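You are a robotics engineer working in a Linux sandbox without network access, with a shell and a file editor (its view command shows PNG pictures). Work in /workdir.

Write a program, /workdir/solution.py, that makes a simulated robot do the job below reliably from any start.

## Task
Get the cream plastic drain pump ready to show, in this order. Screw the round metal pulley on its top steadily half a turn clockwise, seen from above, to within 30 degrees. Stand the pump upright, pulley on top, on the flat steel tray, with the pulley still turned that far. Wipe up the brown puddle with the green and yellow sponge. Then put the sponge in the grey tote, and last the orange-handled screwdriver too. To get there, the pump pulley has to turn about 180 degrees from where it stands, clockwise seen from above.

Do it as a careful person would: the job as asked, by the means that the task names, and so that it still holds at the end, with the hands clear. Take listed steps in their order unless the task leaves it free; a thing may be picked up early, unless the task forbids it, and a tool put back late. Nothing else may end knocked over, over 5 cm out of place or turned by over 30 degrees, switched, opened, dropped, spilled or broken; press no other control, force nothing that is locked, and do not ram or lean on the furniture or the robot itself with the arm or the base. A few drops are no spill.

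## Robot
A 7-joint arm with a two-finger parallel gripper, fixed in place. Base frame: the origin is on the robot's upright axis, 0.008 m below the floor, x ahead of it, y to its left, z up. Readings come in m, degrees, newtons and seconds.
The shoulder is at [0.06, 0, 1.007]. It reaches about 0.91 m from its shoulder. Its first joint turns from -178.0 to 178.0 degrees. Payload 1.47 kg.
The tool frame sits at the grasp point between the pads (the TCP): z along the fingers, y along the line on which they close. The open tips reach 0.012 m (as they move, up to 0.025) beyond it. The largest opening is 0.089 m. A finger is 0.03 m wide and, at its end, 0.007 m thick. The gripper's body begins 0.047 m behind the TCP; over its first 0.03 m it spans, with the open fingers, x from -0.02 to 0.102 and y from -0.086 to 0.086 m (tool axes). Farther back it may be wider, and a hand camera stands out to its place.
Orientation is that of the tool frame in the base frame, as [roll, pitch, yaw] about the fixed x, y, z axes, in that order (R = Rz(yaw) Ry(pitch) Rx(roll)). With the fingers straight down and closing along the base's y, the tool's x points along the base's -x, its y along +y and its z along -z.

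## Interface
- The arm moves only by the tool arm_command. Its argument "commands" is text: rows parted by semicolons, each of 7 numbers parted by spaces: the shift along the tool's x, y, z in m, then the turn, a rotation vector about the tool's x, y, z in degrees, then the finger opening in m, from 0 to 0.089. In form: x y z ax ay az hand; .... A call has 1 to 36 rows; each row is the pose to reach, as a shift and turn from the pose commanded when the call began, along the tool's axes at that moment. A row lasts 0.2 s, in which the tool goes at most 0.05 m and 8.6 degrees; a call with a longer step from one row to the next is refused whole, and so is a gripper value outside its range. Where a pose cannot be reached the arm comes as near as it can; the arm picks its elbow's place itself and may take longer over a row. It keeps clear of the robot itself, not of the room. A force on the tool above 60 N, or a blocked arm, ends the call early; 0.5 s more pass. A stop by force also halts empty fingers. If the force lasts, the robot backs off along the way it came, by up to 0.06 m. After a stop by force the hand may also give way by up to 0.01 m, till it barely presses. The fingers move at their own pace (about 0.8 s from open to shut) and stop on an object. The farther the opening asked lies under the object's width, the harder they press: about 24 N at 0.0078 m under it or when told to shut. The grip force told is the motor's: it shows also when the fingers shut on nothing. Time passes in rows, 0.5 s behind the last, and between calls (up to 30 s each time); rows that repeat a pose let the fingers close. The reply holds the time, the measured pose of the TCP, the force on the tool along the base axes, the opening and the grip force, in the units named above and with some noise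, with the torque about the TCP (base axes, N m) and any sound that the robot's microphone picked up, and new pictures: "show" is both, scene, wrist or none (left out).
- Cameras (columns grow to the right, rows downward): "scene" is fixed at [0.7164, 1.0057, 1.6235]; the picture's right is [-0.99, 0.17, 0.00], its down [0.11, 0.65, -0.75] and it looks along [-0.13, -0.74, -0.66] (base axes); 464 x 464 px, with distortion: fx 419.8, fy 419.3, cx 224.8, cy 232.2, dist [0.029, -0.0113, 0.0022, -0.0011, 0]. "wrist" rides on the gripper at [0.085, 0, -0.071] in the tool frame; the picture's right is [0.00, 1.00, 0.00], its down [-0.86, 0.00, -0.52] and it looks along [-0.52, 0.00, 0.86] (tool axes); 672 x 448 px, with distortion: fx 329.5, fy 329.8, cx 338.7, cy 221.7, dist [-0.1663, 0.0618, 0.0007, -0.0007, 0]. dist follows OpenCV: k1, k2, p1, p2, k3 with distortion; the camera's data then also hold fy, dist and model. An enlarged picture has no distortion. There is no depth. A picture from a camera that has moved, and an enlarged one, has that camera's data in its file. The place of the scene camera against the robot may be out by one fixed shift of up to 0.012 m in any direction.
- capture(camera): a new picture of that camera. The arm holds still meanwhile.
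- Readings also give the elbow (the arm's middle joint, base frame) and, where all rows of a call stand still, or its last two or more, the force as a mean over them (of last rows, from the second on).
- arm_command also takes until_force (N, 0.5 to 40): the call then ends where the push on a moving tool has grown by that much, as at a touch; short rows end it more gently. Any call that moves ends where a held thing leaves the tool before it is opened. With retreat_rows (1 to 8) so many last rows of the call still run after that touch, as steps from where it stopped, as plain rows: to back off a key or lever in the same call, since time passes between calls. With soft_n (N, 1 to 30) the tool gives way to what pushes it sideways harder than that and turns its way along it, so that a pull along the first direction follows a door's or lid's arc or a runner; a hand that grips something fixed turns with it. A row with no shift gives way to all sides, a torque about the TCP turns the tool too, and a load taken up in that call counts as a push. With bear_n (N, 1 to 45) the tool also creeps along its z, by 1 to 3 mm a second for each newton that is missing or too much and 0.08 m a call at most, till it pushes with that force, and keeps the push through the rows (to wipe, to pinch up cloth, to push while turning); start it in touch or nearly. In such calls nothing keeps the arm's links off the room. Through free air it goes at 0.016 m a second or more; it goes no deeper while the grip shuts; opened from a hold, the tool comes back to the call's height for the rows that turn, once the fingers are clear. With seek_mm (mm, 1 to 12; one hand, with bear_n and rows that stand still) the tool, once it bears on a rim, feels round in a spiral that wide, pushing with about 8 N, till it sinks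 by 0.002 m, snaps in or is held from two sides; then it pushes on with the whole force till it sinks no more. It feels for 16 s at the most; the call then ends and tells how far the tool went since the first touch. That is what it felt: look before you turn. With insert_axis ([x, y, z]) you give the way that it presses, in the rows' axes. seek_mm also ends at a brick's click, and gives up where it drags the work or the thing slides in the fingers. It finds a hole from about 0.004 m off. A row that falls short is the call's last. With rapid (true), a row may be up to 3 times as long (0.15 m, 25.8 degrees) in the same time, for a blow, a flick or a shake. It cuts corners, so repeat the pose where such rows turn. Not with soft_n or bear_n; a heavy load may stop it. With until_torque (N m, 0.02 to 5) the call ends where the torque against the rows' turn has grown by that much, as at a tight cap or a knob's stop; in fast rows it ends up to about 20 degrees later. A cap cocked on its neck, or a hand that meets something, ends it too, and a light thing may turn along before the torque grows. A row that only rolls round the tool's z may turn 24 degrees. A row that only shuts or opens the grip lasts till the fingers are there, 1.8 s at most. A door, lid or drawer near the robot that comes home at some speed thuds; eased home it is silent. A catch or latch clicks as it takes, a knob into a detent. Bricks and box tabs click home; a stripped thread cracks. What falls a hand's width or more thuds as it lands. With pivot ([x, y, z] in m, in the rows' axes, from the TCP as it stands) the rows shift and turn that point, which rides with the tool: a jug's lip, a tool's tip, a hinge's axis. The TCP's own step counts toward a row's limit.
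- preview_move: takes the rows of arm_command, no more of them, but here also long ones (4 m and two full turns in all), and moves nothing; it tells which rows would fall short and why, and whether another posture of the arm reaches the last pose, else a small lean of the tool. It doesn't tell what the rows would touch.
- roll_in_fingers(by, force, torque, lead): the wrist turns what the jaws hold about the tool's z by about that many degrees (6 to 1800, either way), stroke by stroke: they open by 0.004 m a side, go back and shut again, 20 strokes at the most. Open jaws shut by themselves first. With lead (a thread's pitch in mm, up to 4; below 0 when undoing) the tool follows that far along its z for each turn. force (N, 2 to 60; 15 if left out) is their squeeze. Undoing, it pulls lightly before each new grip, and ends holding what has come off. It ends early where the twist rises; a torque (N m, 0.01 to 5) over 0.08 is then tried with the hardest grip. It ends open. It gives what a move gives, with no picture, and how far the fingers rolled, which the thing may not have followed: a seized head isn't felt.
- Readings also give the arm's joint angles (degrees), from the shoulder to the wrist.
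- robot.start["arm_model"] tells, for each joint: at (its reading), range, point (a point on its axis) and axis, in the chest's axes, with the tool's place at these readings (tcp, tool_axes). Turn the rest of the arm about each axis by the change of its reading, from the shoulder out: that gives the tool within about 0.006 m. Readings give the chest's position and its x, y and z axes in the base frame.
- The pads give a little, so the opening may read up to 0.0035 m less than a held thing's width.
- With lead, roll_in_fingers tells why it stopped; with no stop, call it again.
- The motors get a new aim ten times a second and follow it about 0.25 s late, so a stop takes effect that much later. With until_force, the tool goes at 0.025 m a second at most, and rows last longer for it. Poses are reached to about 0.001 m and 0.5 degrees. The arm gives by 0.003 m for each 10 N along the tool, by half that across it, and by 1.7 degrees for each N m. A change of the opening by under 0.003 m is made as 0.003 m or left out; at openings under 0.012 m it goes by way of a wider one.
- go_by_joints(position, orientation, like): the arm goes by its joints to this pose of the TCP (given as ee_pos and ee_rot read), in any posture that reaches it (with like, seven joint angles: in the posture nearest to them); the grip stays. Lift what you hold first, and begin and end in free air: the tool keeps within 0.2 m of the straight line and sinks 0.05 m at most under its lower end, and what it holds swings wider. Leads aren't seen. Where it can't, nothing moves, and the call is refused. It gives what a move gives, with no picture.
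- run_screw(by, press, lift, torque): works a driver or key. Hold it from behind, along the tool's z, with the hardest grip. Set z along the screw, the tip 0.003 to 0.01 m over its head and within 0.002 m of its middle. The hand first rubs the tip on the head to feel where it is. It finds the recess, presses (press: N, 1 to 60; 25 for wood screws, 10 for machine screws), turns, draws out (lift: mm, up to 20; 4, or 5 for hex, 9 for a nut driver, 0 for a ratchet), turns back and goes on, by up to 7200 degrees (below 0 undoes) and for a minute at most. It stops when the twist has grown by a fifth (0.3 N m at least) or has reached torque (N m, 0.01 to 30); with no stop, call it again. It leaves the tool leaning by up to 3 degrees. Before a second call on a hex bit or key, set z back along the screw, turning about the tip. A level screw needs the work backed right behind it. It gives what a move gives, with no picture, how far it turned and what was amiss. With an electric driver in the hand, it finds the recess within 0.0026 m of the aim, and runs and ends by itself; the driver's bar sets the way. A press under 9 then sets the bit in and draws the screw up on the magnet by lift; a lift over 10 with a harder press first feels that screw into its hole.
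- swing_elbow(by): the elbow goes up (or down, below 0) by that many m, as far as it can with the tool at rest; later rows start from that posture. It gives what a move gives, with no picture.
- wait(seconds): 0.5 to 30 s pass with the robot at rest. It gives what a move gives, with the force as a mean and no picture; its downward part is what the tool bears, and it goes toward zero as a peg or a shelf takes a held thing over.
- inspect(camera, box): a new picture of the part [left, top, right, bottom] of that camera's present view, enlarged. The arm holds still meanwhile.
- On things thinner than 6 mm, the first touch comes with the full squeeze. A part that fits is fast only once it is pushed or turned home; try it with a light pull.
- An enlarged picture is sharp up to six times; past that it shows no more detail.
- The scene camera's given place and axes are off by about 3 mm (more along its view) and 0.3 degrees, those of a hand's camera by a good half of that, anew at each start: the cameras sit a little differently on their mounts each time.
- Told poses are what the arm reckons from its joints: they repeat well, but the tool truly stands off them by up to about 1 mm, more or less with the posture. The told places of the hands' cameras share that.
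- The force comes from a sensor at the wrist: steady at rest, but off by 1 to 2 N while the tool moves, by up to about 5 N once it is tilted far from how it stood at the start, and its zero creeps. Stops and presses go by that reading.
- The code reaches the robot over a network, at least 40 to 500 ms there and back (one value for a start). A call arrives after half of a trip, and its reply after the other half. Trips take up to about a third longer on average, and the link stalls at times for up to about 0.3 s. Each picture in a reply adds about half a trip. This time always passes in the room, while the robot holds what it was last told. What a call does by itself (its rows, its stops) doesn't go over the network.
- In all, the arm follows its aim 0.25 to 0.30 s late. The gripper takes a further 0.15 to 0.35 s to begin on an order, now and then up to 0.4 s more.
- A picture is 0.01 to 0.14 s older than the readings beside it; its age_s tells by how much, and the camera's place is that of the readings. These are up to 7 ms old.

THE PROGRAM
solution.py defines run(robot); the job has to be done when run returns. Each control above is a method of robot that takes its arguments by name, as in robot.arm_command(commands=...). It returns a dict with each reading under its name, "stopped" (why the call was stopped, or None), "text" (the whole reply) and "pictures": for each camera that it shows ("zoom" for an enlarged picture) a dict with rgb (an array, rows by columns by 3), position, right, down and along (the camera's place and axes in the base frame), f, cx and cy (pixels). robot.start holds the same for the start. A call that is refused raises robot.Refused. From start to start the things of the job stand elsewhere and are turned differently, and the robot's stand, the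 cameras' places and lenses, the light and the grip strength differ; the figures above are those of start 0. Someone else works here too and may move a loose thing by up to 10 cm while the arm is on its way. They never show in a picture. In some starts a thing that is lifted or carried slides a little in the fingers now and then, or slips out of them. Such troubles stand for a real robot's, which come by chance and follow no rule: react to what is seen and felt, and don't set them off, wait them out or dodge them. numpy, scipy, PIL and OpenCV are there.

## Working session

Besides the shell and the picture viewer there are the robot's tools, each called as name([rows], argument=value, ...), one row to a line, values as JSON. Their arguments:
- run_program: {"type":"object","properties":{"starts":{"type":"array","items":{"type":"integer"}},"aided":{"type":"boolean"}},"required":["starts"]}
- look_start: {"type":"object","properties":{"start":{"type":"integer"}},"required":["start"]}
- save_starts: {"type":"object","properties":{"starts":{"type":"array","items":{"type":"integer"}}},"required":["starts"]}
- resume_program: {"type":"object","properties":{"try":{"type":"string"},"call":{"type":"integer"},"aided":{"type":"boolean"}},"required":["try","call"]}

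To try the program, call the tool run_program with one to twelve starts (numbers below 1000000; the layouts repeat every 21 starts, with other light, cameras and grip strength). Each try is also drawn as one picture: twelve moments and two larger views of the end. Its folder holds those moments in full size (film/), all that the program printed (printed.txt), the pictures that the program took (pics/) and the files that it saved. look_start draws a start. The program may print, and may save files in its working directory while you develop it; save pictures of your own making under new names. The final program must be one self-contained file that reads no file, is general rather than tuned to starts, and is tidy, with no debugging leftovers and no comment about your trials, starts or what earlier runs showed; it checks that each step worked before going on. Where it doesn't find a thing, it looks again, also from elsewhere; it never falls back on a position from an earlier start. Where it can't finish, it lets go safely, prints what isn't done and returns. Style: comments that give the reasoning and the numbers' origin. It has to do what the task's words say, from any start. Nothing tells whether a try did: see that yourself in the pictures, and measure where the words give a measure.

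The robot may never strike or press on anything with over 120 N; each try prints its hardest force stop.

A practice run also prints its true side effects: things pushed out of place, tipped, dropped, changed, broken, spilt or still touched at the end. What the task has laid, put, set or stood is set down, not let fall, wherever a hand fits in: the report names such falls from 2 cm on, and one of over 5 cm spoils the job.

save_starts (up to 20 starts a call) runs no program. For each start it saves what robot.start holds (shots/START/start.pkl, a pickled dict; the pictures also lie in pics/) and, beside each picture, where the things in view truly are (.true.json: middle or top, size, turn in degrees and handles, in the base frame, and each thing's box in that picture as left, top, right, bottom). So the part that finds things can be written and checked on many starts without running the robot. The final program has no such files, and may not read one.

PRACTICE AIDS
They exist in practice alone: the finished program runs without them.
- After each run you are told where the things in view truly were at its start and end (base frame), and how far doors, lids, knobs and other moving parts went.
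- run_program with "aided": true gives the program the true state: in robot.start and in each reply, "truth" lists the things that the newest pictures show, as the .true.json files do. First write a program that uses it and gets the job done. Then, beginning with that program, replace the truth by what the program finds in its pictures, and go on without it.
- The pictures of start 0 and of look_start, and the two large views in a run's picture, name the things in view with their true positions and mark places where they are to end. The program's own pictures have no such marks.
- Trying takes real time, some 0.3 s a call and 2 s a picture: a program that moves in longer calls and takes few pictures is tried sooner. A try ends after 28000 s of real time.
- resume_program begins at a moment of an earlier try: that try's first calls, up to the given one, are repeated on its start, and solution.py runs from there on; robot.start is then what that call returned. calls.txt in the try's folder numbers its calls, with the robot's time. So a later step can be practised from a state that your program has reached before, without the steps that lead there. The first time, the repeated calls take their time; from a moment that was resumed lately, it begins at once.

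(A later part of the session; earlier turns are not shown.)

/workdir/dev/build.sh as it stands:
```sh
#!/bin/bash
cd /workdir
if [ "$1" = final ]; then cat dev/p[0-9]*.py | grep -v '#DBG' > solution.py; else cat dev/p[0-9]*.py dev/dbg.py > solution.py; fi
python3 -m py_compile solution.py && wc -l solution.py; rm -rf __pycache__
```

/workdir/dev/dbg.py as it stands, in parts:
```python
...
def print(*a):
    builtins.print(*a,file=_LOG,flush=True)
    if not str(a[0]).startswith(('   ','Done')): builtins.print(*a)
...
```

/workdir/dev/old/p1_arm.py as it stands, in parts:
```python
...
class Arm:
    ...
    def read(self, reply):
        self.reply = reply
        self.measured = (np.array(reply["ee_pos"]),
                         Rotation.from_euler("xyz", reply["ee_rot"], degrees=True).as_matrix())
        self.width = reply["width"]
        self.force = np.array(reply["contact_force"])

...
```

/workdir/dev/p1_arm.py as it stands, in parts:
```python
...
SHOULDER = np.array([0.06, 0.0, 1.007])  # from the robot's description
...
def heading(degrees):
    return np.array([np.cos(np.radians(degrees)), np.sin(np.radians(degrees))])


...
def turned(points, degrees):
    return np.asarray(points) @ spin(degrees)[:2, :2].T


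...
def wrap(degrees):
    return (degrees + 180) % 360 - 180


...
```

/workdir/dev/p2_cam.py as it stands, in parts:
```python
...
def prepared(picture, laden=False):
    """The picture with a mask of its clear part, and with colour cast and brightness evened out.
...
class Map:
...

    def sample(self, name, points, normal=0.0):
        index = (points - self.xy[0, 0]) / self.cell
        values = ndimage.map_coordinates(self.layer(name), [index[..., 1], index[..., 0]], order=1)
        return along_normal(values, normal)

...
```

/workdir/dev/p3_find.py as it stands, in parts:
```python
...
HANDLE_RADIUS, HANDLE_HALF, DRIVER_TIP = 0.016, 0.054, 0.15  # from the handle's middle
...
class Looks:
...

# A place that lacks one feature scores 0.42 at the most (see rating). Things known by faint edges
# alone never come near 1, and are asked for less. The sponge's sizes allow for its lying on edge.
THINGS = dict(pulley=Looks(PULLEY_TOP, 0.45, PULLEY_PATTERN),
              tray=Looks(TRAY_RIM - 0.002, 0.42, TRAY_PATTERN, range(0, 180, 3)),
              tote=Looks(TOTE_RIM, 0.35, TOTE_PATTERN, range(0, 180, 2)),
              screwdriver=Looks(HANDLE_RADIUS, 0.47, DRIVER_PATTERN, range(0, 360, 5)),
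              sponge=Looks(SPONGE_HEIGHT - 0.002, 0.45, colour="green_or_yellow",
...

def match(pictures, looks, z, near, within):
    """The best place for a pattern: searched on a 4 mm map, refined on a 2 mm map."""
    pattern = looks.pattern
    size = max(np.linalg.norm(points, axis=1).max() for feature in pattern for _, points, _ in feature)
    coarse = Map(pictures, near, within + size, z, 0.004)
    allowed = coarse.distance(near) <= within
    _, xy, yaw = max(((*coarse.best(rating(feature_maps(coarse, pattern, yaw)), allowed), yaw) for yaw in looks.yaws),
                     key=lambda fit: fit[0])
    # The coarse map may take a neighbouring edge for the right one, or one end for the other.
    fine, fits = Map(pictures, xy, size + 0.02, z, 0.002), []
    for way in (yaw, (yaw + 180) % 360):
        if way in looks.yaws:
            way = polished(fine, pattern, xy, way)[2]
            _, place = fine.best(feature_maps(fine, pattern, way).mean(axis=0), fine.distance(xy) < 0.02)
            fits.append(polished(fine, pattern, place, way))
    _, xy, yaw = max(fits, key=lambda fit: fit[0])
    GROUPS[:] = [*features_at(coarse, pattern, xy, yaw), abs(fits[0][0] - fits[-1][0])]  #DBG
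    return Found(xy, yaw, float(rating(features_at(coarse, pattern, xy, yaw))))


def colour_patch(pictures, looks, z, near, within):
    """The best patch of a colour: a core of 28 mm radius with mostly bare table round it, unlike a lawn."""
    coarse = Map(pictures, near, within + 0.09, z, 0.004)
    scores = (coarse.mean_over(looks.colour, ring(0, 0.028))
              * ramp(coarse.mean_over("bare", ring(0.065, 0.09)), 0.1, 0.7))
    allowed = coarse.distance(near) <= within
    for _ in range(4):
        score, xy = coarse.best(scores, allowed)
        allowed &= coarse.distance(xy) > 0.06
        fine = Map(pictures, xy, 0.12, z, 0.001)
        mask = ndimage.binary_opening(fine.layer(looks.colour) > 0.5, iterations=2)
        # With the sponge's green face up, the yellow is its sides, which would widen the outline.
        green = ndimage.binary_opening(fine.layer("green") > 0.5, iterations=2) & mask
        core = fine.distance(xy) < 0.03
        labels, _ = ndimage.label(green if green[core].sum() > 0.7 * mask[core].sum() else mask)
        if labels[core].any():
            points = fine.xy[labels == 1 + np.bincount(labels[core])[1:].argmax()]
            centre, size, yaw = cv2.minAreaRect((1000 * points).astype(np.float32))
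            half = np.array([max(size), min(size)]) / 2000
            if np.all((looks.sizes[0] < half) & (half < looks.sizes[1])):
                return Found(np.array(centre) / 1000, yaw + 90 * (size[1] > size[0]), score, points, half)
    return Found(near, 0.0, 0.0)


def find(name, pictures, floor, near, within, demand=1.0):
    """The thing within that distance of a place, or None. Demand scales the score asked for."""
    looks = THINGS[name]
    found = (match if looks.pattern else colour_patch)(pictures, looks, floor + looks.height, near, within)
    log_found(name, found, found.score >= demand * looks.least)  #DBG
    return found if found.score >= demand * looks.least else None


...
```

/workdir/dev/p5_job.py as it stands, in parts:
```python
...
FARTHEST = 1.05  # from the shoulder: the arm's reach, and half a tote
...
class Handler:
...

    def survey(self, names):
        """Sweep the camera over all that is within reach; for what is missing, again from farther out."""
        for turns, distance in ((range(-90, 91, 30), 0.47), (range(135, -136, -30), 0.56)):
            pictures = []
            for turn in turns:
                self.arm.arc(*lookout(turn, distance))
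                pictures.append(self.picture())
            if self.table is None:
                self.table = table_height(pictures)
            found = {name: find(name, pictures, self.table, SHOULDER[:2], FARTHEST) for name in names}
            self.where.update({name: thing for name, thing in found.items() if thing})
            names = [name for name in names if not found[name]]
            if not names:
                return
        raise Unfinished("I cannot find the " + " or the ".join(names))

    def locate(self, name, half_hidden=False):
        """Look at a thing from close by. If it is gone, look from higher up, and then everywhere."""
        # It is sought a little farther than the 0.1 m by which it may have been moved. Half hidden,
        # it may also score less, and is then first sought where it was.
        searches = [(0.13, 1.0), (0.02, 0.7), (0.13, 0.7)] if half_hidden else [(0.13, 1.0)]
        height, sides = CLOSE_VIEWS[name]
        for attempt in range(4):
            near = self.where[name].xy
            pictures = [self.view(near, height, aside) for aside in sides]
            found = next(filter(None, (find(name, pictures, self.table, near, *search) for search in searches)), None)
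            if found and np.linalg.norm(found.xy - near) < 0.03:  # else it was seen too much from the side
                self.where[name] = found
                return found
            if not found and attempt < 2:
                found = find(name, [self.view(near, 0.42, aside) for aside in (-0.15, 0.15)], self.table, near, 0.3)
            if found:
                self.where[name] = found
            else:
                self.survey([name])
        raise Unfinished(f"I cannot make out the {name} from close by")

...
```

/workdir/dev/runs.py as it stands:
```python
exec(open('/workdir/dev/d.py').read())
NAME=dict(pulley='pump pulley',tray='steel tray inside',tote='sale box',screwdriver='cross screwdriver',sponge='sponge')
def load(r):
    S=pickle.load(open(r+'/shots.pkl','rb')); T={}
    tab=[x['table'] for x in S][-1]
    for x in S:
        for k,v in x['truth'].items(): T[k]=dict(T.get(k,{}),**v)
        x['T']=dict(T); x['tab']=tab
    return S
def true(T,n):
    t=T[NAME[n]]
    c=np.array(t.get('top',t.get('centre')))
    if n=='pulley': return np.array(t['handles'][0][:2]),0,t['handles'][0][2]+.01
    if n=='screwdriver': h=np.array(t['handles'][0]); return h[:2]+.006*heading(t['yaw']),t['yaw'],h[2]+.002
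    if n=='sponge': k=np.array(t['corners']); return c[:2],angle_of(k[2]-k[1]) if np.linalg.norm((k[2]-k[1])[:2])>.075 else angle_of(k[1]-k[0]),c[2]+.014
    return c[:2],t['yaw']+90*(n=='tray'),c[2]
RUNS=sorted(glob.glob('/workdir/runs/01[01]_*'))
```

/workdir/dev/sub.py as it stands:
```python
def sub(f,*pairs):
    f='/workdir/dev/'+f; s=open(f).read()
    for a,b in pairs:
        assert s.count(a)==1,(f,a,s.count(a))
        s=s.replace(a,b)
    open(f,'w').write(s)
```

```bash
cd /workdir && cat > dev/t23.py <<'E'
import sys; sys.argv=['x','screwdriver','none']
exec(open('/workdir/dev/ev3.py').read().split("def one")[0])
def one(d):
    S=pickle.load(open(d+'/shots.pkl','rb')); o=[]
    for k,s in enumerate(S):
        f=[x for x in s.get('found',[]) if x[0]=='screwdriver']
        if not f or 'survey' in s['tag'] or not f[0][1] or s['p'][2]-s['table']>.35: continue
        xy,yaw,sc=f[0][1]; T=s['truth'].get('cross screwdriver')
        if sc<.47 or S[k-1]['found']: continue
        P=[prepared(y['pic'],y['holding'] is not None) for y in S[k-1:k+1]]
        g=find(n,P,s['table'],s['where'][n][0],.13,-9)
        def err(xy,yaw):
            if not T: return [np.nan]*3
            c=np.array(T['centre'][:2]); l=turned(xy+.08*heading(yaw)-c,-T['yaw']); h=turned(xy-c,-T['yaw']); return [1000*l[0]-30,1000*h[1],1000*l[1]]
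        intote=np.linalg.norm(xy-s['where']['tote'][0])<.2
        o.append([int(d.split('start')[1]),k,intote,sc,g.score,GROUPS[-1],1000*np.linalg.norm(g.xy-xy),wrap(g.yaw-yaw),*err(xy,yaw),*err(g.xy,g.yaw)])
    return o
if __name__=='__main__':
    with Pool(2) as p: A=np.array(sum(p.map(one,sorted(glob.glob('/workdir/runs/01[1-9]_*')),1),[]))
    for t in (0,1):
        B=A[A[:,2]==t]; print('in tote' if t else 'table',len(B))
        for j,lab in enumerate('old new dirmargin dxy dyaw oldalong oldhandle oldshaft along handle shaft'.split(),3): print('  ',lab,np.nanpercentile(B[:,j],[0,5,50,95,100]).round(2))
E
time python3 dev/t23.py
```

```text
table 186
   old [0.5  0.6  0.75 0.86 0.91]
   new [0.66 0.72 0.82 0.88 0.92]
   dirmargin [0.09 0.09 0.12 0.15 0.17]
   dxy [0.   0.05 0.3  0.74 2.5 ]
   dyaw [-1.45 -0.4   0.01  2.19  5.91]
   oldalong [-2.97 -1.7  -0.45  3.51  4.98]
   oldhandle [-4.67 -4.39 -0.05  2.17  3.72]
   oldshaft [-5.92 -4.76 -1.37  2.87  8.75]
   along [-3.06 -1.82 -0.38  3.67  4.88]
   handle [-4.57 -2.73 -0.14  2.49  4.22]
   shaft [-5.65 -4.65 -1.1   3.66  8.19]
in tote 50
   old [0.61 0.65 0.72 0.79 0.84]
   new [0.71 0.74 0.79 0.84 0.86]
   dirmargin [0.09 0.1  0.12 0.14 0.15]
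   dxy [0.07 0.09 0.43 1.33 1.87]
   dyaw [-4.57 -2.94  0.    3.97  5.46]
   oldalong [-4.87 -3.12  0.62  3.7   3.74]
   oldhandle [-2.82 -2.2   0.24  3.43  3.9 ]
   oldshaft [-5.69 -4.93  2.16  5.52  6.59]
   along [-4.59 -3.19  0.55  3.47  3.7 ]
   handle [-2.76 -2.58  0.13  3.09  3.53]
   shaft [-7.02 -6.06  2.22  4.84  5.02]
real	1m34.666s
user	3m2.890s
sys	0m2.251s
```

```bash
cd /workdir && for t in pulley sponge puddle; do python3 dev/ev3.py $t none; done
```

```text
pulley survey none 69 true [0.5  0.54 0.58] false [0.3  0.35 0.42] err min [-3.7 -3.3  0. ] max [5.6 4.4 0. ]
   feature min [0.42 0.4  0.76 0.42 0.  ]
      57 [0.55 0.41] [0.45 0.52 0.99 0.67 0.  ] [0.41 0.28 0.55 0.93 0.  ] [0.376 0.182]
      81 [0.56 0.42] [0.57 0.45 1.   0.72 0.  ] [0.29 0.36 0.73 0.83 0.  ] [ 0.398 -0.196]
pulley view none 57 true [0.64 0.68 0.74] false [0.29 0.37 0.43] err min [-0.3 -0.7  0. ] max [0.6 0.3 0. ]
   feature min [0.54 0.51 1.   0.77 0.  ]
      1 [0.71 0.41] [0.62 0.77 1.   0.81 0.  ] [0.44 0.37 0.42 0.58 0.  ] [0.949 0.132]
      82 [0.7 0.4] [0.6  0.77 1.   0.82 0.  ] [0.43 0.34 0.32 0.85 0.  ] [0.913 0.281]
sponge survey none 69 true [0.98 1.   1.  ] false [0.   0.07 0.66] err min [-1.6 -3.2 -1. ] max [2.2 2.1 1.6]
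      77 [1.   0.66] [] [] [ 0.457 -0.292]
      56 [1.   0.65] [] [] [ 0.459 -0.293]
sponge view none 57 true [1. 1. 1.] false [0.07 0.08 0.19] err min [-0.3 -0.5 -0.7] max [0.2 0.5 0.6]
      0 [1.   0.19] [] [] [0.541 0.389]
      16 [1.  0.1] [] [] [0.532 0.339]
puddle survey none 69 true [0.97 1.   1.  ] false [0.2  0.46 0.6 ] err min [-33.3  -4.8   0. ] max [3.3 3.1 0. ]
      7 [1.  0.6] [] [] [0.838 0.574]
      47 [0.99 0.58] [] [] [0.767 0.18 ]
puddle view none 55 true [1. 1. 1.] false [0.12 0.15 0.17] err min [-2.  -1.1  0. ] max [3.  0.7 0. ]
      17 [1.   0.17] [] [] [0.344 0.72 ]
      46 [1.   0.16] [] [] [0.383 0.685]
```

```bash
cd /workdir && for t in tray; do python3 dev/ev3.py $t none; done
```

```text
tray survey none 69 true [0.51 0.55 0.63] false [0.28 0.33 0.36] err min [-3.  -5.6 -0.8] max [2.3 4.4 1.1]
   feature min [0.56 0.53 0.42 0.36 0.88 0.  ]
      74 [0.54 0.32] [0.73 0.73 0.42 0.53 0.92 0.  ] [0.21 0.94 0.25 0.43 0.31 0.  ] [ 0.135 -0.291]
      102 [0.56 0.33] [0.72 0.78 0.62 0.42 0.91 0.  ] [0.28 0.36 0.34 0.48 0.44 0.  ] [ 0.269 -0.215]
tray view none 57 true [0.54 0.58 0.68] false [0.26 0.33 0.45] err min [-4.7 -5.7 -2.1] max [1.9 3.1 1.1]
   feature min [0.56 0.51 0.6  0.37 0.84 0.  ]
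      2 [0.54 0.36] [0.73 0.6  0.72 0.41 0.89 0.  ] [0.27 0.82 0.4  0.23 0.73 0.  ] [ 0.65 -0.16]
      47 [0.67 0.42] [0.74 0.73 0.6  0.77 0.88 0.  ] [0.36 0.38 0.51 0.41 0.7  0.  ] [ 0.684 -0.147]
```

```bash
cd /workdir && for t in tote; do python3 dev/ev3.py $t none; done
```

```text
tote survey none 69 true [0.38 0.44 0.52] false [0.23 0.29 0.32] err min [-3.4 -2.2 -0.2] max [4.  2.  0.2]
   feature min [0.17 0.23 0.54 0.38 0.77 0.43 0.  ]
      103 [0.42 0.27] [0.65 0.23 0.69 0.66 0.83 0.55 0.  ] [0.1  0.33 0.45 0.43 0.73 0.56 0.  ] [ 0.733 -0.182]
      61 [0.47 0.31] [0.33 0.72 0.64 0.65 0.82 0.5  0.  ] [0.19 0.35 0.4  0.43 0.71 0.46 0.  ] [ 0.724 -0.182]
tote view none 57 true [0.46 0.5  0.56] false [0.27 0.34 0.37] err min [-0.2 -0.1 -0.1] max [ 0.4 12.4  0.1]
   feature min [0.34 0.36 0.6  0.47 0.62 0.39 0.  ]
      82 [0.53 0.34] [0.41 0.77 0.77 0.76 0.63 0.48 0.  ] [0.18 0.58 0.6  0.61 0.6  0.44 0.  ] [ 0.769 -0.184]
      61 [0.52 0.33] [0.42 0.69 0.73 0.68 0.64 0.55 0.  ] [0.16 0.59 0.55 0.54 0.61 0.47 0.  ] [ 0.767 -0.183]
```

```bash
cd /workdir && python3 - <<'E'
exec(open('dev/sub.py').read())
sub('p2_cam.py',('''    def sample(self, name, points, normal=0.0):
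''','''    def region(self, near, within, skip):
        """The cells within that distance of a place, less 0.1 m round each of the places to skip."""
        return np.all([self.distance(near) <= within] + [self.distance(xy) > 0.1 for xy in skip], axis=0)

    def sample(self, name, points, normal=0.0):
'''))
sub('p3_find.py',
('def match(pictures, looks, z, near, within):','def match(pictures, looks, z, near, within, skip):'),
('''0.004)
    allowed = coarse.distance(near) <= within
''','''0.004)
    allowed = coarse.region(near, within, skip)
'''),
('def colour_patch(pictures, looks, z, near, within):','def colour_patch(pictures, looks, z, near, within, skip):'),
('''0.7))
    allowed = coarse.distance(near) <= within
''','''0.7))
    allowed = coarse.region(near, within, skip)
'''),
('def find(name, pictures, floor, near, within, demand=1.0):','def find(name, pictures, floor, near, within, demand=1.0, skip=()):'),
('floor + looks.height, near, within)','floor + looks.height, near, within, skip)'),
('Looks(HANDLE_RADIUS, 0.47,','Looks(HANDLE_RADIUS, 0.55,'),
('''# A place that lacks one feature scores 0.42 at the most (see rating). Things known by faint edges
# alone never come near 1, and are asked for less. The sponge's sizes allow for its lying on edge.
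''','''# A place that lacks one feature scores 0.42 at the most (see rating). Things known by strong colours
# are asked for well over that, those known by faint edges alone, which never come near 1, for less.
# The sponge's sizes allow for its lying on edge.
'''))
sub('p5_job.py',
('''    def survey(self, names):
        """Sweep the camera over all that is within reach; for what is missing, again from farther out."""
        for turns, distance in ((range(-90, 91, 30), 0.47), (range(135, -136, -30), 0.56)):
''','''    def survey(self, names, skip=()):
        """Sweep the camera over all that is within reach; for what is missing, again from farther out.

        The second sweep settles for a weaker likeness, as each find is checked from close by later on.
        """
        for turns, distance, demand in ((range(-90, 91, 30), 0.47, 1.0), (range(135, -136, -30), 0.56, 0.8)):
'''),
('''            found = {name: find(name, pictures, self.table, SHOULDER[:2], FARTHEST) for name in names}
''','''            found = {name: find(name, pictures, self.table, SHOULDER[:2], FARTHEST, demand, skip) for name in names}
'''),
('''        for attempt in range(4):
            near = self.where[name].xy
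''','''        empty = []  # places where it was sought in vain: a look-alike there must not mislead for ever
        for attempt in range(5):
            near = self.where[name].xy
'''),
('''                self.survey([name])
''','''                self.survey([name], skip=empty)
                empty.append(near)
'''))
E
dev/build.sh; cat dev/an.py | head -40
```

```text
1479 solution.py
import sys,glob,re
for r in sorted(glob.glob('/workdir/runs/'+sys.argv[1])):
    o=[]
    for l in open(r+'/log.txt'):
        w=l.split()
        if not w: continue
        if w[0].startswith('t='):
            t=re.search(r'\[(?:-?\d+, ){6}-?\d+\](.*)',l)[1].strip()
            if t: o.append('t' if 'changed by as' in t else 'U' if t=='UNFOLD' else '<%s %s>'%(w[0],t[-45:]))
        elif w[0]=='FEEL': o.append('feel%.1f'%(1000*float(w[2])))
        elif w[0]=='MISSED': o.append('MISS%s:%s'%(w[1],w[2]))
        elif w[0]=='MOVED?':
            v=[float(x) for x in re.search(r'\[(.*)\]',l)[1].split()]
            if v[0]**2+v[1]**2>100: o.append('MOVED:%s%s'%(w[1],v))
        elif w[0]=='LEFT': o.append('left'+w[1])
        elif w[0]=='bolts': o.append('b%s/%.2f'%(w[1],float(w[2])))
        elif w[0] in('PICK','CARRY'): o.append(w[0][0]+w[1]+('g%.0f'%(1000*float(w[-1])) if 'PLACE' in l else ''))
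        elif w[0]=='PLACE': o.append('g%.0f'%(1000*float(w[-1])))
        elif w[0]=='DRAW': o.append('DRAW')
        elif w[0] in('The','Stopped:','UNFOLD','FORCED'): o.append(l.strip()[:60])
    print(r.split('/')[-1],' '.join(o))
```

run_program(starts=[96,12,60,76], aided=true)

```text
start 96: the program ran to its end; ended at 320 s after 163 calls; force stops 0; side effects: none; picture: runs/021_start96/film.png
truly, at the start (base frame, m): pump pulley middle [0.842, 0.099, 0.889], turned to 0.0 degrees (shut 0.0, open 360.0); drain pump middle [0.854, 0.114, 0.82], turned 91.0 degrees; steel tray inside top [0.622, -0.001, 0.767], turned -179.0 degrees; sponge middle [0.566, 0.276, 0.781]; sale box top [0.663, -0.44, 0.769], turned 95.0 degrees; cross screwdriver middle [0.591, 0.468, 0.78], turned -66.0 degrees
truly, at the end (base frame, m): pump pulley middle [0.625, 0.0, 0.891], turned to -171.8 degrees (shut 0.0, open 360.0); drain pump middle [0.638, 0.013, 0.822], turned 84.0 degrees; sponge middle [0.699, -0.52, 0.785]; sale box top [0.663, -0.44, 0.769], turned 95.0 degrees; cross screwdriver middle [0.633, -0.373, 0.784], turned 142.0 degrees; steel tray middle [0.623, -0.001, 0.77], turned -179.0 degrees
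truly, parts that move: pump pulley turns from 0 (shut) to 360 (open) degrees: 0 at the start, -171.9 to 0.2 on the way, -171.8 at the end; fifty cent push bar slides from 0 (shut) to 58 (open) mm: -0 at the start, -0 to -0 on the way, -0 at the end; seventy-five cent push bar slides from 0 (shut) to 58 (open) mm: -0 at the start, -0 to -0 on the way, -0 at the end; caster stem turns from 0 (shut) to 360 (open) degrees: 0 at the start, 0 to 0 on the way, 0 at the end; caster stem turns from 0 (shut) to 360 (open) degrees: 0 at the start, 0 to 0 on the way, 0 at the end; caster stem turns from 0 (shut) to 360 (open) degrees: -0 at the start, -0 to -0 on the way, -0 at the end

start 12: the program ran to its end; ended at 397 s after 185 calls; force stops 0; side effects: none; picture: runs/021_start12/film.png
truly, at the start (base frame, m): pump pulley middle [0.842, 0.099, 0.889], turned to 0.0 degrees (shut 0.0, open 360.0); drain pump middle [0.854, 0.114, 0.82], turned 91.0 degrees; steel tray inside top [0.622, -0.001, 0.767], turned -179.0 degrees; sponge middle [0.566, 0.276, 0.781]; sale box top [0.663, -0.44, 0.769], turned 95.0 degrees; cross screwdriver middle [0.591, 0.468, 0.78], turned -66.0 degrees
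truly, at the end (base frame, m): pump pulley middle [0.625, -0.001, 0.891], turned to -171.7 degrees (shut 0.0, open 360.0); drain pump middle [0.638, 0.012, 0.822], turned 84.0 degrees; sponge middle [0.707, -0.527, 0.785]; sale box top [0.663, -0.44, 0.769], turned 95.0 degrees; cross screwdriver middle [0.634, -0.419, 0.784], turned -107.0 degrees; steel tray middle [0.623, -0.001, 0.77], turned -179.0 degrees
truly, parts that move: pump pulley turns from 0 (shut) to 360 (open) degrees: 0 at the start, -171.7 to 0.1 on the way, -171.7 at the end; fifty cent push bar slides from 0 (shut) to 58 (open) mm: -0 at the start, -0 to -0 on the way, -0 at the end; seventy-five cent push bar slides from 0 (shut) to 58 (open) mm: -0 at the start, -0 to -0 on the way, -0 at the end; caster stem turns from 0 (shut) to 360 (open) degrees: 0 at the start, 0 to 0 on the way, 0 at the end; caster stem turns from 0 (shut) to 360 (open) degrees: 0 at the start, 0 to 0 on the way, 0 at the end; caster stem turns from 0 (shut) to 360 (open) degrees: -0 at the start, -0 to -0 on the way, -0 at the end

start 60: the program ran to its end; ended at 367 s after 212 calls; force stops 0; side effects: none; picture: runs/021_start60/film.png
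truly, at the start (base frame, m): pump pulley middle [0.765, -0.463, 0.884], turned to 0.0 degrees (shut 0.0, open 360.0); drain pump middle [0.784, -0.461, 0.814], turned 49.0 degrees; steel tray inside top [0.54, -0.378, 0.761], turned 122.0 degrees; sponge middle [0.652, -0.135, 0.776]; sale box top [0.468, -0.756, 0.763], turned 139.0 degrees; cross screwdriver middle [0.927, 0.024, 0.775], turned -84.0 degrees
truly, at the end (base frame, m): pump pulley middle [0.54, -0.379, 0.886], turned to -174.1 degrees (shut 0.0, open 360.0); drain pump middle [0.559, -0.38, 0.816], turned 38.0 degrees; sponge middle [0.388, -0.758, 0.78]; cross screwdriver middle [1.016, 0.046, 0.774], turned -92.0 degrees; thrust washer bag middle [1.058, -0.18, 0.762], turned 49.0 degrees
truly, parts that move: pump pulley turns from 0 (shut) to 360 (open) degrees: 0 at the start, -177.1 to 0.1 on the way, -174.1 at the end; seventy-five cent push bar slides from 0 (shut) to 58 (open) mm: -0 at the start, -0 to -0 on the way, -0 at the end; fifty cent push bar slides from 0 (shut) to 58 (open) mm: -0 at the start, -0 to -0 on the way, -0 at the end; caster stem turns from 0 (shut) to 360 (open) degrees: -0 at the start, -0 to -0 on the way, -0 at the end; caster stem turns from 0 (shut) to 360 (open) degrees: 0 at the start, 0 to 0 on the way, 0 at the end; caster stem turns from 0 (shut) to 360 (open) degrees: -0 at the start, -0 to -0 on the way, -0 at the end; caster wheel turns from 0 (shut) to 360 (open) degrees: -0 at the start, -0 to -0 on the way, -0 at the end; caster wheel turns from 0 (shut) to 360 (open) degrees: -0 at the start, -0 to -0 on the way, -0 at the end
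The pulley has slipped out of the fingers.
Stopped: I find no way to reach the screwdriver and take it to the tote. Not done: put the screwdriver in the tote; check that the pump still stands on the tray.

start 76: the program ran to its end; ended at 358 s after 178 calls; force stops 0; side effects: none; picture: runs/021_start76/film.png
truly, at the start (base frame, m): pump pulley middle [0.701, -0.523, 0.875], turned to 0.0 degrees (shut 0.0, open 360.0); drain pump middle [0.719, -0.523, 0.805], turned 42.0 degrees; steel tray inside top [0.481, -0.422, 0.752], turned 132.0 degrees; sponge middle [0.676, -0.201, 0.766]; sale box top [0.273, -0.77, 0.754], turned 119.0 degrees; cross screwdriver middle [0.846, -0.094, 0.765], turned -151.0 degrees
truly, at the end (base frame, m): pump pulley middle [0.485, -0.422, 0.877], turned to -170.6 degrees (shut 0.0, open 360.0); drain pump middle [0.504, -0.424, 0.807], turned 33.0 degrees; sponge middle [0.281, -0.697, 0.77]; sale box top [0.273, -0.77, 0.754], turned 119.0 degrees; cross screwdriver middle [0.226, -0.754, 0.769], turned 134.0 degrees; steel tray middle [0.481, -0.422, 0.756], turned 132.0 degrees
truly, parts that move: pump pulley turns from 0 (shut) to 360 (open) degrees: 0 at the start, -170.6 to 0.1 on the way, -170.6 at the end; fifty cent push bar slides from 0 (shut) to 58 (open) mm: -0 at the start, -0 to -0 on the way, -0 at the end; seventy-five cent push bar slides from 0 (shut) to 58 (open) mm: -0 at the start, -0 to -0 on the way, -0 at the end; caster stem turns from 0 (shut) to 360 (open) degrees: -0 at the start, -0 to -0 on the way, -0 at the end; caster stem turns from 0 (shut) to 360 (open) degrees: 0 at the start, 0 to 0 on the way, 0 at the end; caster stem turns from 0 (shut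) to 360 (open) degrees: -0 at the start, -0 to -0 on the way, -0 at the end; caster wheel turns from 0 (shut) to 360 (open) degrees: -0 at the start, -0 to -0 on the way, -0 at the end; caster wheel turns from 0 (shut) to 360 (open) degrees: 0 at the start, 0 to 0 on the way, 0 at the end
The screwdriver has slipped out of the fingers.
```

```bash
cd /workdir && python3 dev/an.py '021*'; tail -22 runs/021_start60/log.txt | cut -c1-190; cat dev/p4_plan.py
```

```text
021_start12 U t feel-3.0 b-8/0.98 C20 t t feel-0.7 b1/0.97 U P30 t left0 g36 t P5g32 P0g53 t
021_start60 U t feel1.0 b-9/0.96 C40 <t=132.0 hing left the tool; the commanded pose is now> The pulley has slipped out of the fingers. C40 t C35 t t feel-0.9 P30 t left0 g21 t DRAW Stopped: I find no way to reach the screwdriver and take it 
021_start76 U t feel0.9 b-10/0.86 C35 t t feel-1.0 b-1/0.89 P30 t left0 g26 t P30g24 <t=284.5 ng left the tool; the commanded pose is now t> The screwdriver has slipped out of the fingers. P30g24 t
021_start96 U t feel-0.2 b-8/0.92 C25 t t feel-0.9 b-1/0.93 P30 t left0 g34 t P5g32 t
   MOVED? screwdriver [0. 3.] 0.77
   t=332.2 [0.9062 0.0739 0.8007] err [ 0.3 -0.4 -0.2] 0.4 F [-1.2, 0.2, -0.2] T [-0.02, -0.15, -0.02] w 0.0576 0.1 [16, 76, -24, 43, 34, 25, 78] 
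   t=333.2 [0.9061 0.0741 0.8006] err [ 0.2 -0.2 -0.3] 0.4 F [-1.3, -0.1, 0.0] T [0.0, -0.16, 0.01] w 0.0504 0.1 [16, 76, -24, 43, 34, 25, 78] 
   t=334.1 [0.9057 0.0739 0.7978] err [-0.2 -0.4 -1.2] 0.4 F [-1.1, 0.0, 0.4] T [-0.01, -0.09, 0.0] w 0.0504 0.0 [16, 77, -24, 43, 34, 25, 78] 
   t=335.3 [0.9058 0.074  0.798 ] err [-0.1 -0.3 -1. ] 0.4 F [-1.2, 0.0, 0.3] T [-0.01, -0.12, 0.0] w 0.0435 0.0 [16, 77, -24, 43, 34, 25, 78] 
   t=336.1 [0.906  0.0738 0.796 ] err [ 0.1 -0.5 -1. ] 0.4 F [-1.1, 0.0, 0.1] T [-0.01, -0.12, 0.0] w 0.0435 0.0 [16, 77, -24, 43, 34, 25, 78] 
   t=337.4 [0.906  0.0738 0.7969] err [ 0.1 -0.5 -0.1] 0.4 F [-1.0, -0.1, 0.4] T [0.0, -0.06, 0.01] w 0.0365 0.0 [16, 77, -24, 43, 34, 25, 78] 
   t=338.2 [0.9058 0.0738 0.7944] err [-0.1 -0.5 -0.7] 0.4 F [-1.2, 0.2, 0.0] T [-0.03, -0.15, -0.05] w 0.0365 0.1 [16, 77, -24, 43, 34, 24, 78] 
   t=339.6 [0.9061 0.0742 0.7948] err [ 0.2 -0.1 -0.3] 0.4 F [-1.2, 0.0, 0.3] T [-0.01, -0.11, -0.01] w 0.0 22.9 [16, 77, -24, 42, 34, 25, 79] 
   t=341.3 [0.9059 0.0744 0.7958] err [0.  0.1 0.7] 0.5 F [-1.9, 0.3, 2.5] T [0.04, -0.06, 0.02] w 0.0579 0.0 [16, 77, -24, 43, 34, 25, 79] 
   t=342.7 [0.8896 0.0736 0.8382] err [-0.2  0.1 -1. ] 0.5 F [-0.7, 0.0, -0.1] T [0.0, -0.09, 0.01] w 0.0579 0.1 [19, 66, -24, 57, 35, 22, 75] 
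   t=344.7 [0.8902 0.0736 0.96  ] err [0.4 0.1 0. ] 0.4 F [-1.4, -0.4, 0.1] T [0.04, -0.15, 0.01] w 0.0579 0.1 [20, 58, -30, 53, 34, 36, 78] 
   t=350.9 [ 0.3591 -0.6708  1.2121] err [ 2.8 -0.8  2.1] 0.2 F [-0.8, -0.4, -0.8] T [-0.03, -0.15, 0.08] w 0.0888 0.1 [-48, 34, -35, 49, 24, 63, -9] 
   t=353.1 [ 0.4633 -0.6136  1.2111] err [ 2.3 -0.5  1.1] 0.1 F [-0.7, 0.1, -0.4] T [-0.05, -0.13, 0.05] w 0.0888 0.1 [-40, 34, -32, 50, 22, 62, -8] 
   FOUND #55 tote ([0.4702, -0.7564], 139, 0.5, '') true [0.468, -0.756, 0.763] 139.0
   t=360.4 [0.8705 0.0223 0.979 ] err [ 0.7 -1.2 -1. ] 0.3 F [-1.2, -0.1, 0.1] T [-0.01, -0.15, 0.01] w 0.0888 0.0 [10, 51, -16, 56, 17, 41, -8] 
   t=361.9 [0.8622 0.1161 0.9793] err [ 0.5 -0.7 -0.7] 0.3 F [-1.1, 0.0, 0.1] T [0.01, -0.13, 0.0] w 0.0888 0.0 [16, 50, -14, 56, 15, 40, -7] 
   FOUND #57 screwdriver ([1.0196, 0.098], 270, 0.72, '') true [[1.019, 0.103, 0.776]] -92.0
   t=364.9 [0.9094 0.0436 0.9794] err [ 0.9  1.2 -0.6] 0.5 F [-1.1, -0.3, 0.4] T [0.02, -0.07, 0.05] w 0.0888 0.2 [10, 56, -13, 54, 18, 25, -9] 
   t=367.1 [0.9007 0.1284 0.9789] err [ 1.1 -1.6 -1.1] 0.2 F [-1.1, -0.2, 0.3] T [0.0, -0.09, 0.01] w 0.0888 0.0 [16, 56, -14, 54, 19, 25, -10] 
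   FOUND #59 screwdriver ([1.019, 0.097], 270, 0.75, '') true [[1.019, 0.103, 0.776]] -92.0
Stopped: I find no way to reach the screwdriver and take it to the tote. Not done: put the screwdriver in the tote; check that the pump still stands on the tray.


# ------------------------------------------------------------------ grips and the room that they need

PAD_WIDTH, PAD_THICK = 0.03, 0.007  # from the robot's description
FOAM_GIVE = 0.005  # brushing the sponge by this much does no harm
AMPLE = 0.03  # several times the cameras' error: more room than this is no gain


def cheapest(options):
    """Of pairs of cost and plan, the plan that costs least, or None."""
    return min(options, key=lambda option: option[0])[1] if options else None


def wire(*corners):
    corners = np.array(corners, float)
    return np.vstack([np.linspace(a, b, int(np.linalg.norm(b - a) / 0.015) + 2) for a, b in zip(corners, corners[1:])])


def outline(half_length, half_width):
    return wire(*np.array([(-1, -1, 0), (1, -1, 0), (1, 1, 0), (-1, 1, 0), (-1, -1, 0)]) * [half_length, half_width, 0])


def tip_reach(opening):
    """How far the tips stand beyond the TCP. They swing on an arc: 0.012 m when open, 0.025 m at most."""
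    return np.sqrt(0.055 ** 2 - ((opening - 0.018) / 2) ** 2) - 0.03


@lru_cache(maxsize=None)
def hand_points(opening):
    """The hand's outer edges in the tool frame, after its description and its look in the scene picture."""
    tip, pad = tip_reach(opening), opening / 2 + PAD_THICK
    knuckle = np.interp(opening, [0, 0.03, 0.05, OPEN], [0.054, 0.066, 0.074, 0.086])
    side = np.vstack([
        *(wire((x, pad, tip), (x, pad, tip - 0.04)) for x in (-PAD_WIDTH / 2, PAD_WIDTH / 2)),  # pad
        wire((0, pad + 0.007, tip - 0.008), (0, pad + 0.007, tip - 0.045), (0, knuckle, tip - 0.075)),  # links
        *(wire((0.025 * x, 0.052, -0.047), (0.035 * x, 0.048, -0.15), (0.03 * x, 0.035, -0.26)) for x in (-1, 1)),
        wire((-0.056, 0.02, -0.083), (-0.056, 0.02, -0.12), (-0.04, 0, -0.15), (-0.04, 0, -0.26)),  # body's back
        wire((0.077, 0.014, -0.08), (0.097, 0.014, -0.067), (0.109, 0.014, -0.085))])  # camera
    return np.vstack([side, side * [1, -1, 1]])


def wrist_points(position, axes):
    """The underside of the wrist, which hangs low when the hand leans far.

    It is a tube of 38 mm radius that stands out 0.09 m to the right of the wrist's centre. That centre
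    lies toward the shoulder, but the arm swings it round the tool's axis by -10 to 20 degrees.
    """
    back = position - WRIST_BACK * axes[:, 2]
    right = np.cross(SHOULDER - back, axes[:, 2])
    right /= np.linalg.norm(right, axis=-1, keepdims=True)
    tube = np.vstack([turned(patch(WRIST_ASIDE, WRIST_ASIDE, 0, 0.09, 0.045), -swing) for swing in (-10, 20)])
    centres = back[..., None, :] + tube @ np.stack([np.cross(axes[:, 2], right), right], axis=-2)
    downward = [-UP] + [at(heading(turn), -1.0) / np.sqrt(2) for turn in range(0, 360, 60)]
    return np.concatenate([centres + 0.038 * way for way in downward], axis=-2)


@dataclass
class Block:
    """Something to keep clear of: an upright box, grown by its rounding. If hollow, all that is round it."""
    xy: np.ndarray
    yaw: float
    half: np.ndarray
    top: float
    rounding: float = 0.0
    hollow: bool = False

    def gap(self, points):
        over = np.abs(turned(points[..., :2] - self.xy, -self.yaw)) - self.half
        flat = np.linalg.norm(np.maximum(over, 0), axis=-1) + np.minimum(over.max(axis=-1), 0) - self.rounding
        flat, above = -flat if self.hollow else flat, points[..., 2] - self.top
        return np.hypot(np.maximum(flat, 0), np.maximum(above, 0)) + np.minimum(np.maximum(flat, above), 0)


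def clearance(points, blocks):
    return np.min([block.gap(points).min(axis=-1) for block in blocks], axis=0)


def inside(xy, box, half):
    return bool(np.all(np.abs(turned(xy - box.xy, -box.yaw)) <= half))


@dataclass
class Grip:
    """A way to hold a thing. Leaning the fingers away from the robot adds up to 0.15 m of reach."""
    lean: float
    depth: float  # how far the pads reach below the point that they hold
    width: float  # of the thing at that point
    height: float  # of that point over what the thing stands on
    opening: float  # to get round the thing and to let it go
    bank: float = 0.0
    load: np.ndarray = None  # the thing's outline
    sink: float = 0.0  # how much higher the hand stands while it is open

    def pose(self, xy, floor, yaw):
        # A leaning pad stands on a corner. The point lies midway on the level line across the pad.
        cos, sin = heading(max(self.lean, 0.1))
        depth = max(self.depth, 0.002)
        front = min(depth * cos / sin, (PAD_WIDTH - depth * sin) / cos)
        ahead = (front - depth * sin / cos) / 2
        seat = (np.array([-PAD_WIDTH / 2, 0, tip_reach(self.width)])
                + ahead * np.array([cos, 0, sin]) + self.depth * np.array([sin, 0, -cos]))
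        axes = hand(yaw, self.lean, self.bank)
        return at(xy, floor + self.height) - axes @ seat, axes

    def hand_cloud(self, xy, floor, yaw):
        position, axes = self.pose(xy, floor, yaw)
        points = position[..., None, :] + hand_points(self.opening) @ axes.T
        return np.concatenate([points, wrist_points(position, axes)], axis=-2)

    def cloud(self, xy, floor, yaw):
        """Points on wrist, hand and load. Like pose, it also takes an array of places."""
        load = at(xy, floor)[..., None, :] + self.load @ spin(yaw).T
        return np.concatenate([self.hand_cloud(xy, floor, yaw), load], axis=-2)

    def lowest(self, opening):
        """The hand's least height over the floor."""
        position, axes = self.pose(ORIGIN, 0.0, 0.0)
        return position[2] + (hand_points(opening) @ axes[2]).min()

    def purchase(self):
        """The depth to spare on a round thing: friction holds it until the tips are 30 degrees short."""
        return self.depth + self.width / 4


@dataclass
class Place:
    """Where and how a thing is taken or left, and the gap that then remains round hand and thing."""
    grip: Grip
    xy: np.ndarray
    floor: float
    yaw: float
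    gap: float = 0.0

    def pose(self):
        return self.grip.pose(self.xy, self.floor, self.yaw)

    def cloud(self):
        return self.grip.cloud(self.xy, self.floor, self.yaw)

    def roll(self):
        return abs(wrap(self.yaw - bearing(self.xy)))

    def in_reach(self, limit=HARD_STRETCH, roll=135):
        """The roll is bounded so that the wrist's last joint keeps off its stop."""
        return self.roll() <= roll and stretch(*self.pose()) <= limit

    def cost(self):
        """Room counts; 20 degrees of roll weigh only as much as a millimetre of it."""
        return self.roll() / 2e4 - self.gap


def pulley_grip(lean):
    """By the middle of the pulley's 16 mm rim. A flat hand dips less, to stay over the pump's housing."""
    return Grip(lean, np.interp(lean, [35, 45], [0.02, 0.014]), 2 * PULLEY_RADIUS, PULLEY_TOP - 0.008, 0.08)


def stroke_plan(xy, floor, degrees):
    """A clockwise turn as equal strokes: the first grip, a stroke's size and their number.

    The leaning hand swings round the pulley, which costs reach, so a stroke spans 60 degrees at most.
    """
    least = int(np.ceil(abs(degrees) / 60))
    for count, lean in product(range(least, 3 * least + 1), range(45, 66, 5)):
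        pick = Place(pulley_grip(lean), xy, floor, bearing(xy) + degrees / count / 2)
        if pick.in_reach(EASY_STRETCH):
            return pick, degrees / count, count
    return None


def sponge_pick(sponge, floor, blocks):
    """Across the sponge's width and 9 mm short of its underside, so that only foam meets the table."""
    width, height = 2 * SPONGE_HALF[1], SPONGE_HEIGHT
    if 2 * sponge.half[1] < (width + height) / 2:  # it stands on its edge
        width, height = height, width
    options = []
    for yaw, lean, bank in product((sponge.yaw, sponge.yaw + 180), range(0, 51, 5), (0, -6, 6, -12, 12)):
        # Squeezed to 0.7 of its width, the foam holds with some 5 N and stays flat.
        grip = Grip(lean, 0.011, 0.7 * width, height - 0.011, width + 0.018, bank, outline(*SPONGE_HALF))
        pick = Place(grip, sponge.xy, floor, yaw)
        if pick.in_reach():
            gap = clearance(grip.hand_cloud(pick.xy, floor, yaw), blocks)
            # 6 mm of room come first, then a level hold, then a lean that also reaches puddle and tote.
            options.append((4000 * max(0.0, 0.006 - gap) + 5 * abs(bank) + abs(lean - 32) + pick.roll() / 30, pick))
    return cheapest(options)


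def wipe_path(points, grip, table, blocks):
    """Places to slide the sponge through, so that it covers as many of the points as it can get at.

    It goes in lanes along the line on which the fingers close: so they push it and it cannot be pulled out.
    """
    centre = points.mean(axis=0)
    margin = 0.007  # for the cameras' error, off the sponge's outline and round the other things
    cover, shut = SPONGE_HALF - margin, replace(grip, opening=grip.width + 0.004)
    options = []
    for roll in range(-90, 91, 15):
        yaw = bearing(centre) + roll
        local = turned(points - centre, -yaw)
        middle, half = (local.max(axis=0) + local.min(axis=0)) / 2, np.ptp(local, axis=0) / 2
        # Lanes overlap by half a sponge, and run till its middle is at the puddle's edge.
        spread, swing = max(0.0, half[0] + margin - cover[0]), max(0.025, half[1] - 0.005)
        ys = middle[1] + np.linspace(-swing, swing, 21)
        path, lengths, covered = [], [], np.zeros(len(local), bool)
        for x in middle[0] + np.linspace(-spread, spread, 1 + int(np.ceil(2 * spread / cover[0]))):
            lane = centre + turned([[x, y] for y in ys], yaw)
            labels, runs = ndimage.label((clearance(shut.cloud(lane, table, yaw), blocks) > margin)
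                                         & (stretch(*grip.pose(lane, table, yaw)) <= HARD_STRETCH))
            if runs:
                run = np.flatnonzero(labels == 1 + np.bincount(labels)[1:].argmax())
                ends = run[[-1, 0] if len(lengths) % 2 else [0, -1]]
                path += [Place(grip, xy, table, yaw) for xy in lane[ends]]
                lengths.append(len(run) / len(ys))
                covered |= ((np.abs(local[:, 0] - x) <= cover[0]) & (local[:, 1] >= ys[run[0]] - cover[1])
                            & (local[:, 1] <= ys[run[-1]] + cover[1]))
        if path:
            # Cover counts ten times as much as lanes of full length or a wrist that is not rolled.
            options.append((abs(roll) / 90 - np.mean(lengths) - 10 * covered.mean(), path + path[-2::-1]))
    return cheapest(options)


def tote_places(grip, tote, table, others=()):
    """All places on the tote's floor, 7.5 mm and 10 degrees apart, that the hand can reach and fits in."""
    blocks = [Block(tote.xy, tote.yaw, TOTE_INSIDE, table + TOTE_RIM, hollow=True), *others]
    x, y = TOTE_INSIDE - SPONGE_HALF[1]
    spots = tote.xy + turned(patch(-x, x, -y, y, 0.0075), tote.yaw)
    grip, floor = replace(grip, bank=0.0), table + TOTE_FLOOR
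    places = []
    for yaw in bearing(tote.xy) + np.arange(-70, 71, 10):
        near = spots[stretch(*grip.pose(spots, floor, yaw)) <= HARD_STRETCH]
        gaps = clearance(grip.cloud(near, floor, yaw), blocks)
        places += [Place(grip, xy, floor, yaw, gap) for xy, gap in zip(near, gaps) if gap > 0.002]
    return places


def sponge_place(grip, tote, table, share):
    """A place in the tote. If shared, it leaves room for the screwdriver: only a corner may be in reach."""
    def roomy(places):
        """Up to 250 of the better ones, spread over the whole floor."""
        enough = min(AMPLE, 0.4 * max((place.gap for place in places), default=0.0))
        places = sorted((place for place in places if place.gap >= enough), key=Place.cost)
        return places[::len(places) // 250 + 1]

    places = roomy(tote_places(grip, tote, table))
    # A lean of 35 degrees reaches farthest into the tote; with more, the wrist comes down on the rim.
    later = roomy(tote_places(driver_grip(HANDLE_HOLDS[0], 1, 35, 0), tote, table))
    if share and later:
        clouds, gaps = np.array([place.cloud() for place in later]), [place.gap for place in later]
        for place in places:
            sponge = Block(place.xy, place.yaw, SPONGE_HALF, place.floor + SPONGE_HEIGHT, -FOAM_GIVE)
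            place.gap = min(place.gap, np.minimum(gaps, clearance(clouds, [sponge])).max())
    return min(places, key=Place.cost, default=None)


# Where the screwdriver can be held: the distance from the handle's middle, and the thickness there.
# It is carried by the sleeve, near its balance; end, collar and shaft only serve to draw it nearer.
HANDLE_HOLDS = [(0.0, 0.032), (-0.02, 0.032)]
OTHER_HOLDS = [(-0.035, 0.032), (0.037, 0.025), (0.075, 0.007)]


@lru_cache(maxsize=None)
def driver_grip(hold, sense, lean, bank):
    """With the tip ahead (sense 1) or behind (-1), as deep as leaves 1.5 mm between hand and table."""
    along, thickness = hold
    load = np.vstack([outline(HANDLE_HALF, HANDLE_RADIUS), wire((HANDLE_HALF, 0, 0), (DRIVER_TIP, 0, 0))])
    height = np.interp(along, [0, DRIVER_TIP], [HANDLE_RADIUS, 0.0035])  # it rests on handle and tip
    opening = thickness + 0.026  # twice the cameras' error on either side
    grip = Grip(lean, 0.0, thickness, height, opening, bank, (load - [along, 0, 0]) * [sense, 1, 1])
    return replace(grip, depth=(grip.lowest(thickness) - 0.0015) / np.cos(np.radians(bank)),
                   sink=max(0.0, grip.lowest(thickness) - grip.lowest(opening)))


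def driver_picks(driver, floor, blocks, holds, most_bank, least_purchase, limit=HARD_STRETCH):
    for hold, sense, lean, bank in product(holds, (1, -1), range(0, 56, 5), range(-most_bank, most_bank + 1, 5)):
        grip = driver_grip(hold, sense, lean, bank)
        pick = Place(grip, driver.xy + hold[0] * heading(driver.yaw), floor, driver.yaw + 90 * (1 - sense))
        if grip.purchase() >= least_purchase and pick.in_reach(limit):
            pick.gap = clearance(grip.hand_cloud(pick.xy, floor, pick.yaw), blocks)
            if pick.gap > 0.003:
                yield pick, hold, sense


class DriverPlans:
    """Ways to get the screwdriver into the tote, with at least that gap to its walls and its contents."""

    def __init__(self, tote, table, blocks, contents, gap):
        self.tote, self.table, self.blocks, self.contents, self.gap = tote, table, blocks, contents, gap
        self.places = {}

    def place(self, *hold_sense_lean):
        if hold_sense_lean not in self.places:
            places = tote_places(driver_grip(*hold_sense_lean, 0), self.tote, self.table, self.contents)
            self.places[hold_sense_lean] = min(places, key=Place.cost, default=None)
        return self.places[hold_sense_lean]

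    def carry(self, driver, limit=HARD_STRETCH):
        """A pick and a place with the same lean, with half the handle's thickness of purchase."""
        options = []
        for pick, hold, sense in driver_picks(driver, self.table, self.blocks, HANDLE_HOLDS, 15, HANDLE_RADIUS, limit):
            place = self.place(hold, sense, pick.grip.lean)
            if place and place.gap > self.gap:
                # All as lengths: room at both ends, a deep hold near the balance, an upright hand.
                worth = (min(place.gap, AMPLE) + min(pick.gap, 0.01) + 2 * pick.grip.depth + hold[0] / 4
                         - pick.grip.lean / 1e4)
                options.append((-worth, (pick, replace(place, grip=replace(pick.grip, bank=0.0)))))
        return cheapest(options)

    def draw(self, driver, toward):
        """For a screwdriver too far off for a firm hold: a pick by the fingertips, the shortest path
        5 mm over the table to where it can be carried from, and how it lies there."""
        picks = driver_picks(driver, self.table, self.blocks, HANDLE_HOLDS + OTHER_HOLDS, 55, 0.0)
        best = cheapest([(abs(hold[0]) / 50 + pick.grip.lean / 1e5 - min(pick.grip.purchase(), 0.02), (pick, hold[0]))
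                         for pick, hold, _ in picks])
        if not best:
            return None
        (pick, along), way = best, toward - driver.xy
        length = np.linalg.norm(way)
        # A degree of turn moves the shaft by about 1/600 m.
        for share, turn in sorted(product(np.linspace(0, 1, 9), range(-120, 121, 15)),
                                  key=lambda move: move[0] * length + abs(move[1]) / 600):
            path = [Place(pick.grip, driver.xy + k * share * way + along * heading(driver.yaw + k * turn),
                          self.table + 0.005, pick.yaw + k * turn)
                    for k in np.linspace(0, 1, int(max(share * length / 0.012, abs(turn) / 4)) + 2)]
            lying = Found(driver.xy + share * way, driver.yaw + turn)
            # It may roll when it is let go, so 20 mm of reach are kept in hand.
            if (all(place.in_reach(roll=150) for place in path)
                    and all(clearance(place.cloud(), self.blocks) > 0.005 for place in path[2:])
                    and self.carry(lying, HARD_STRETCH - 0.02)):
                return pick, path, lying
        return None
```

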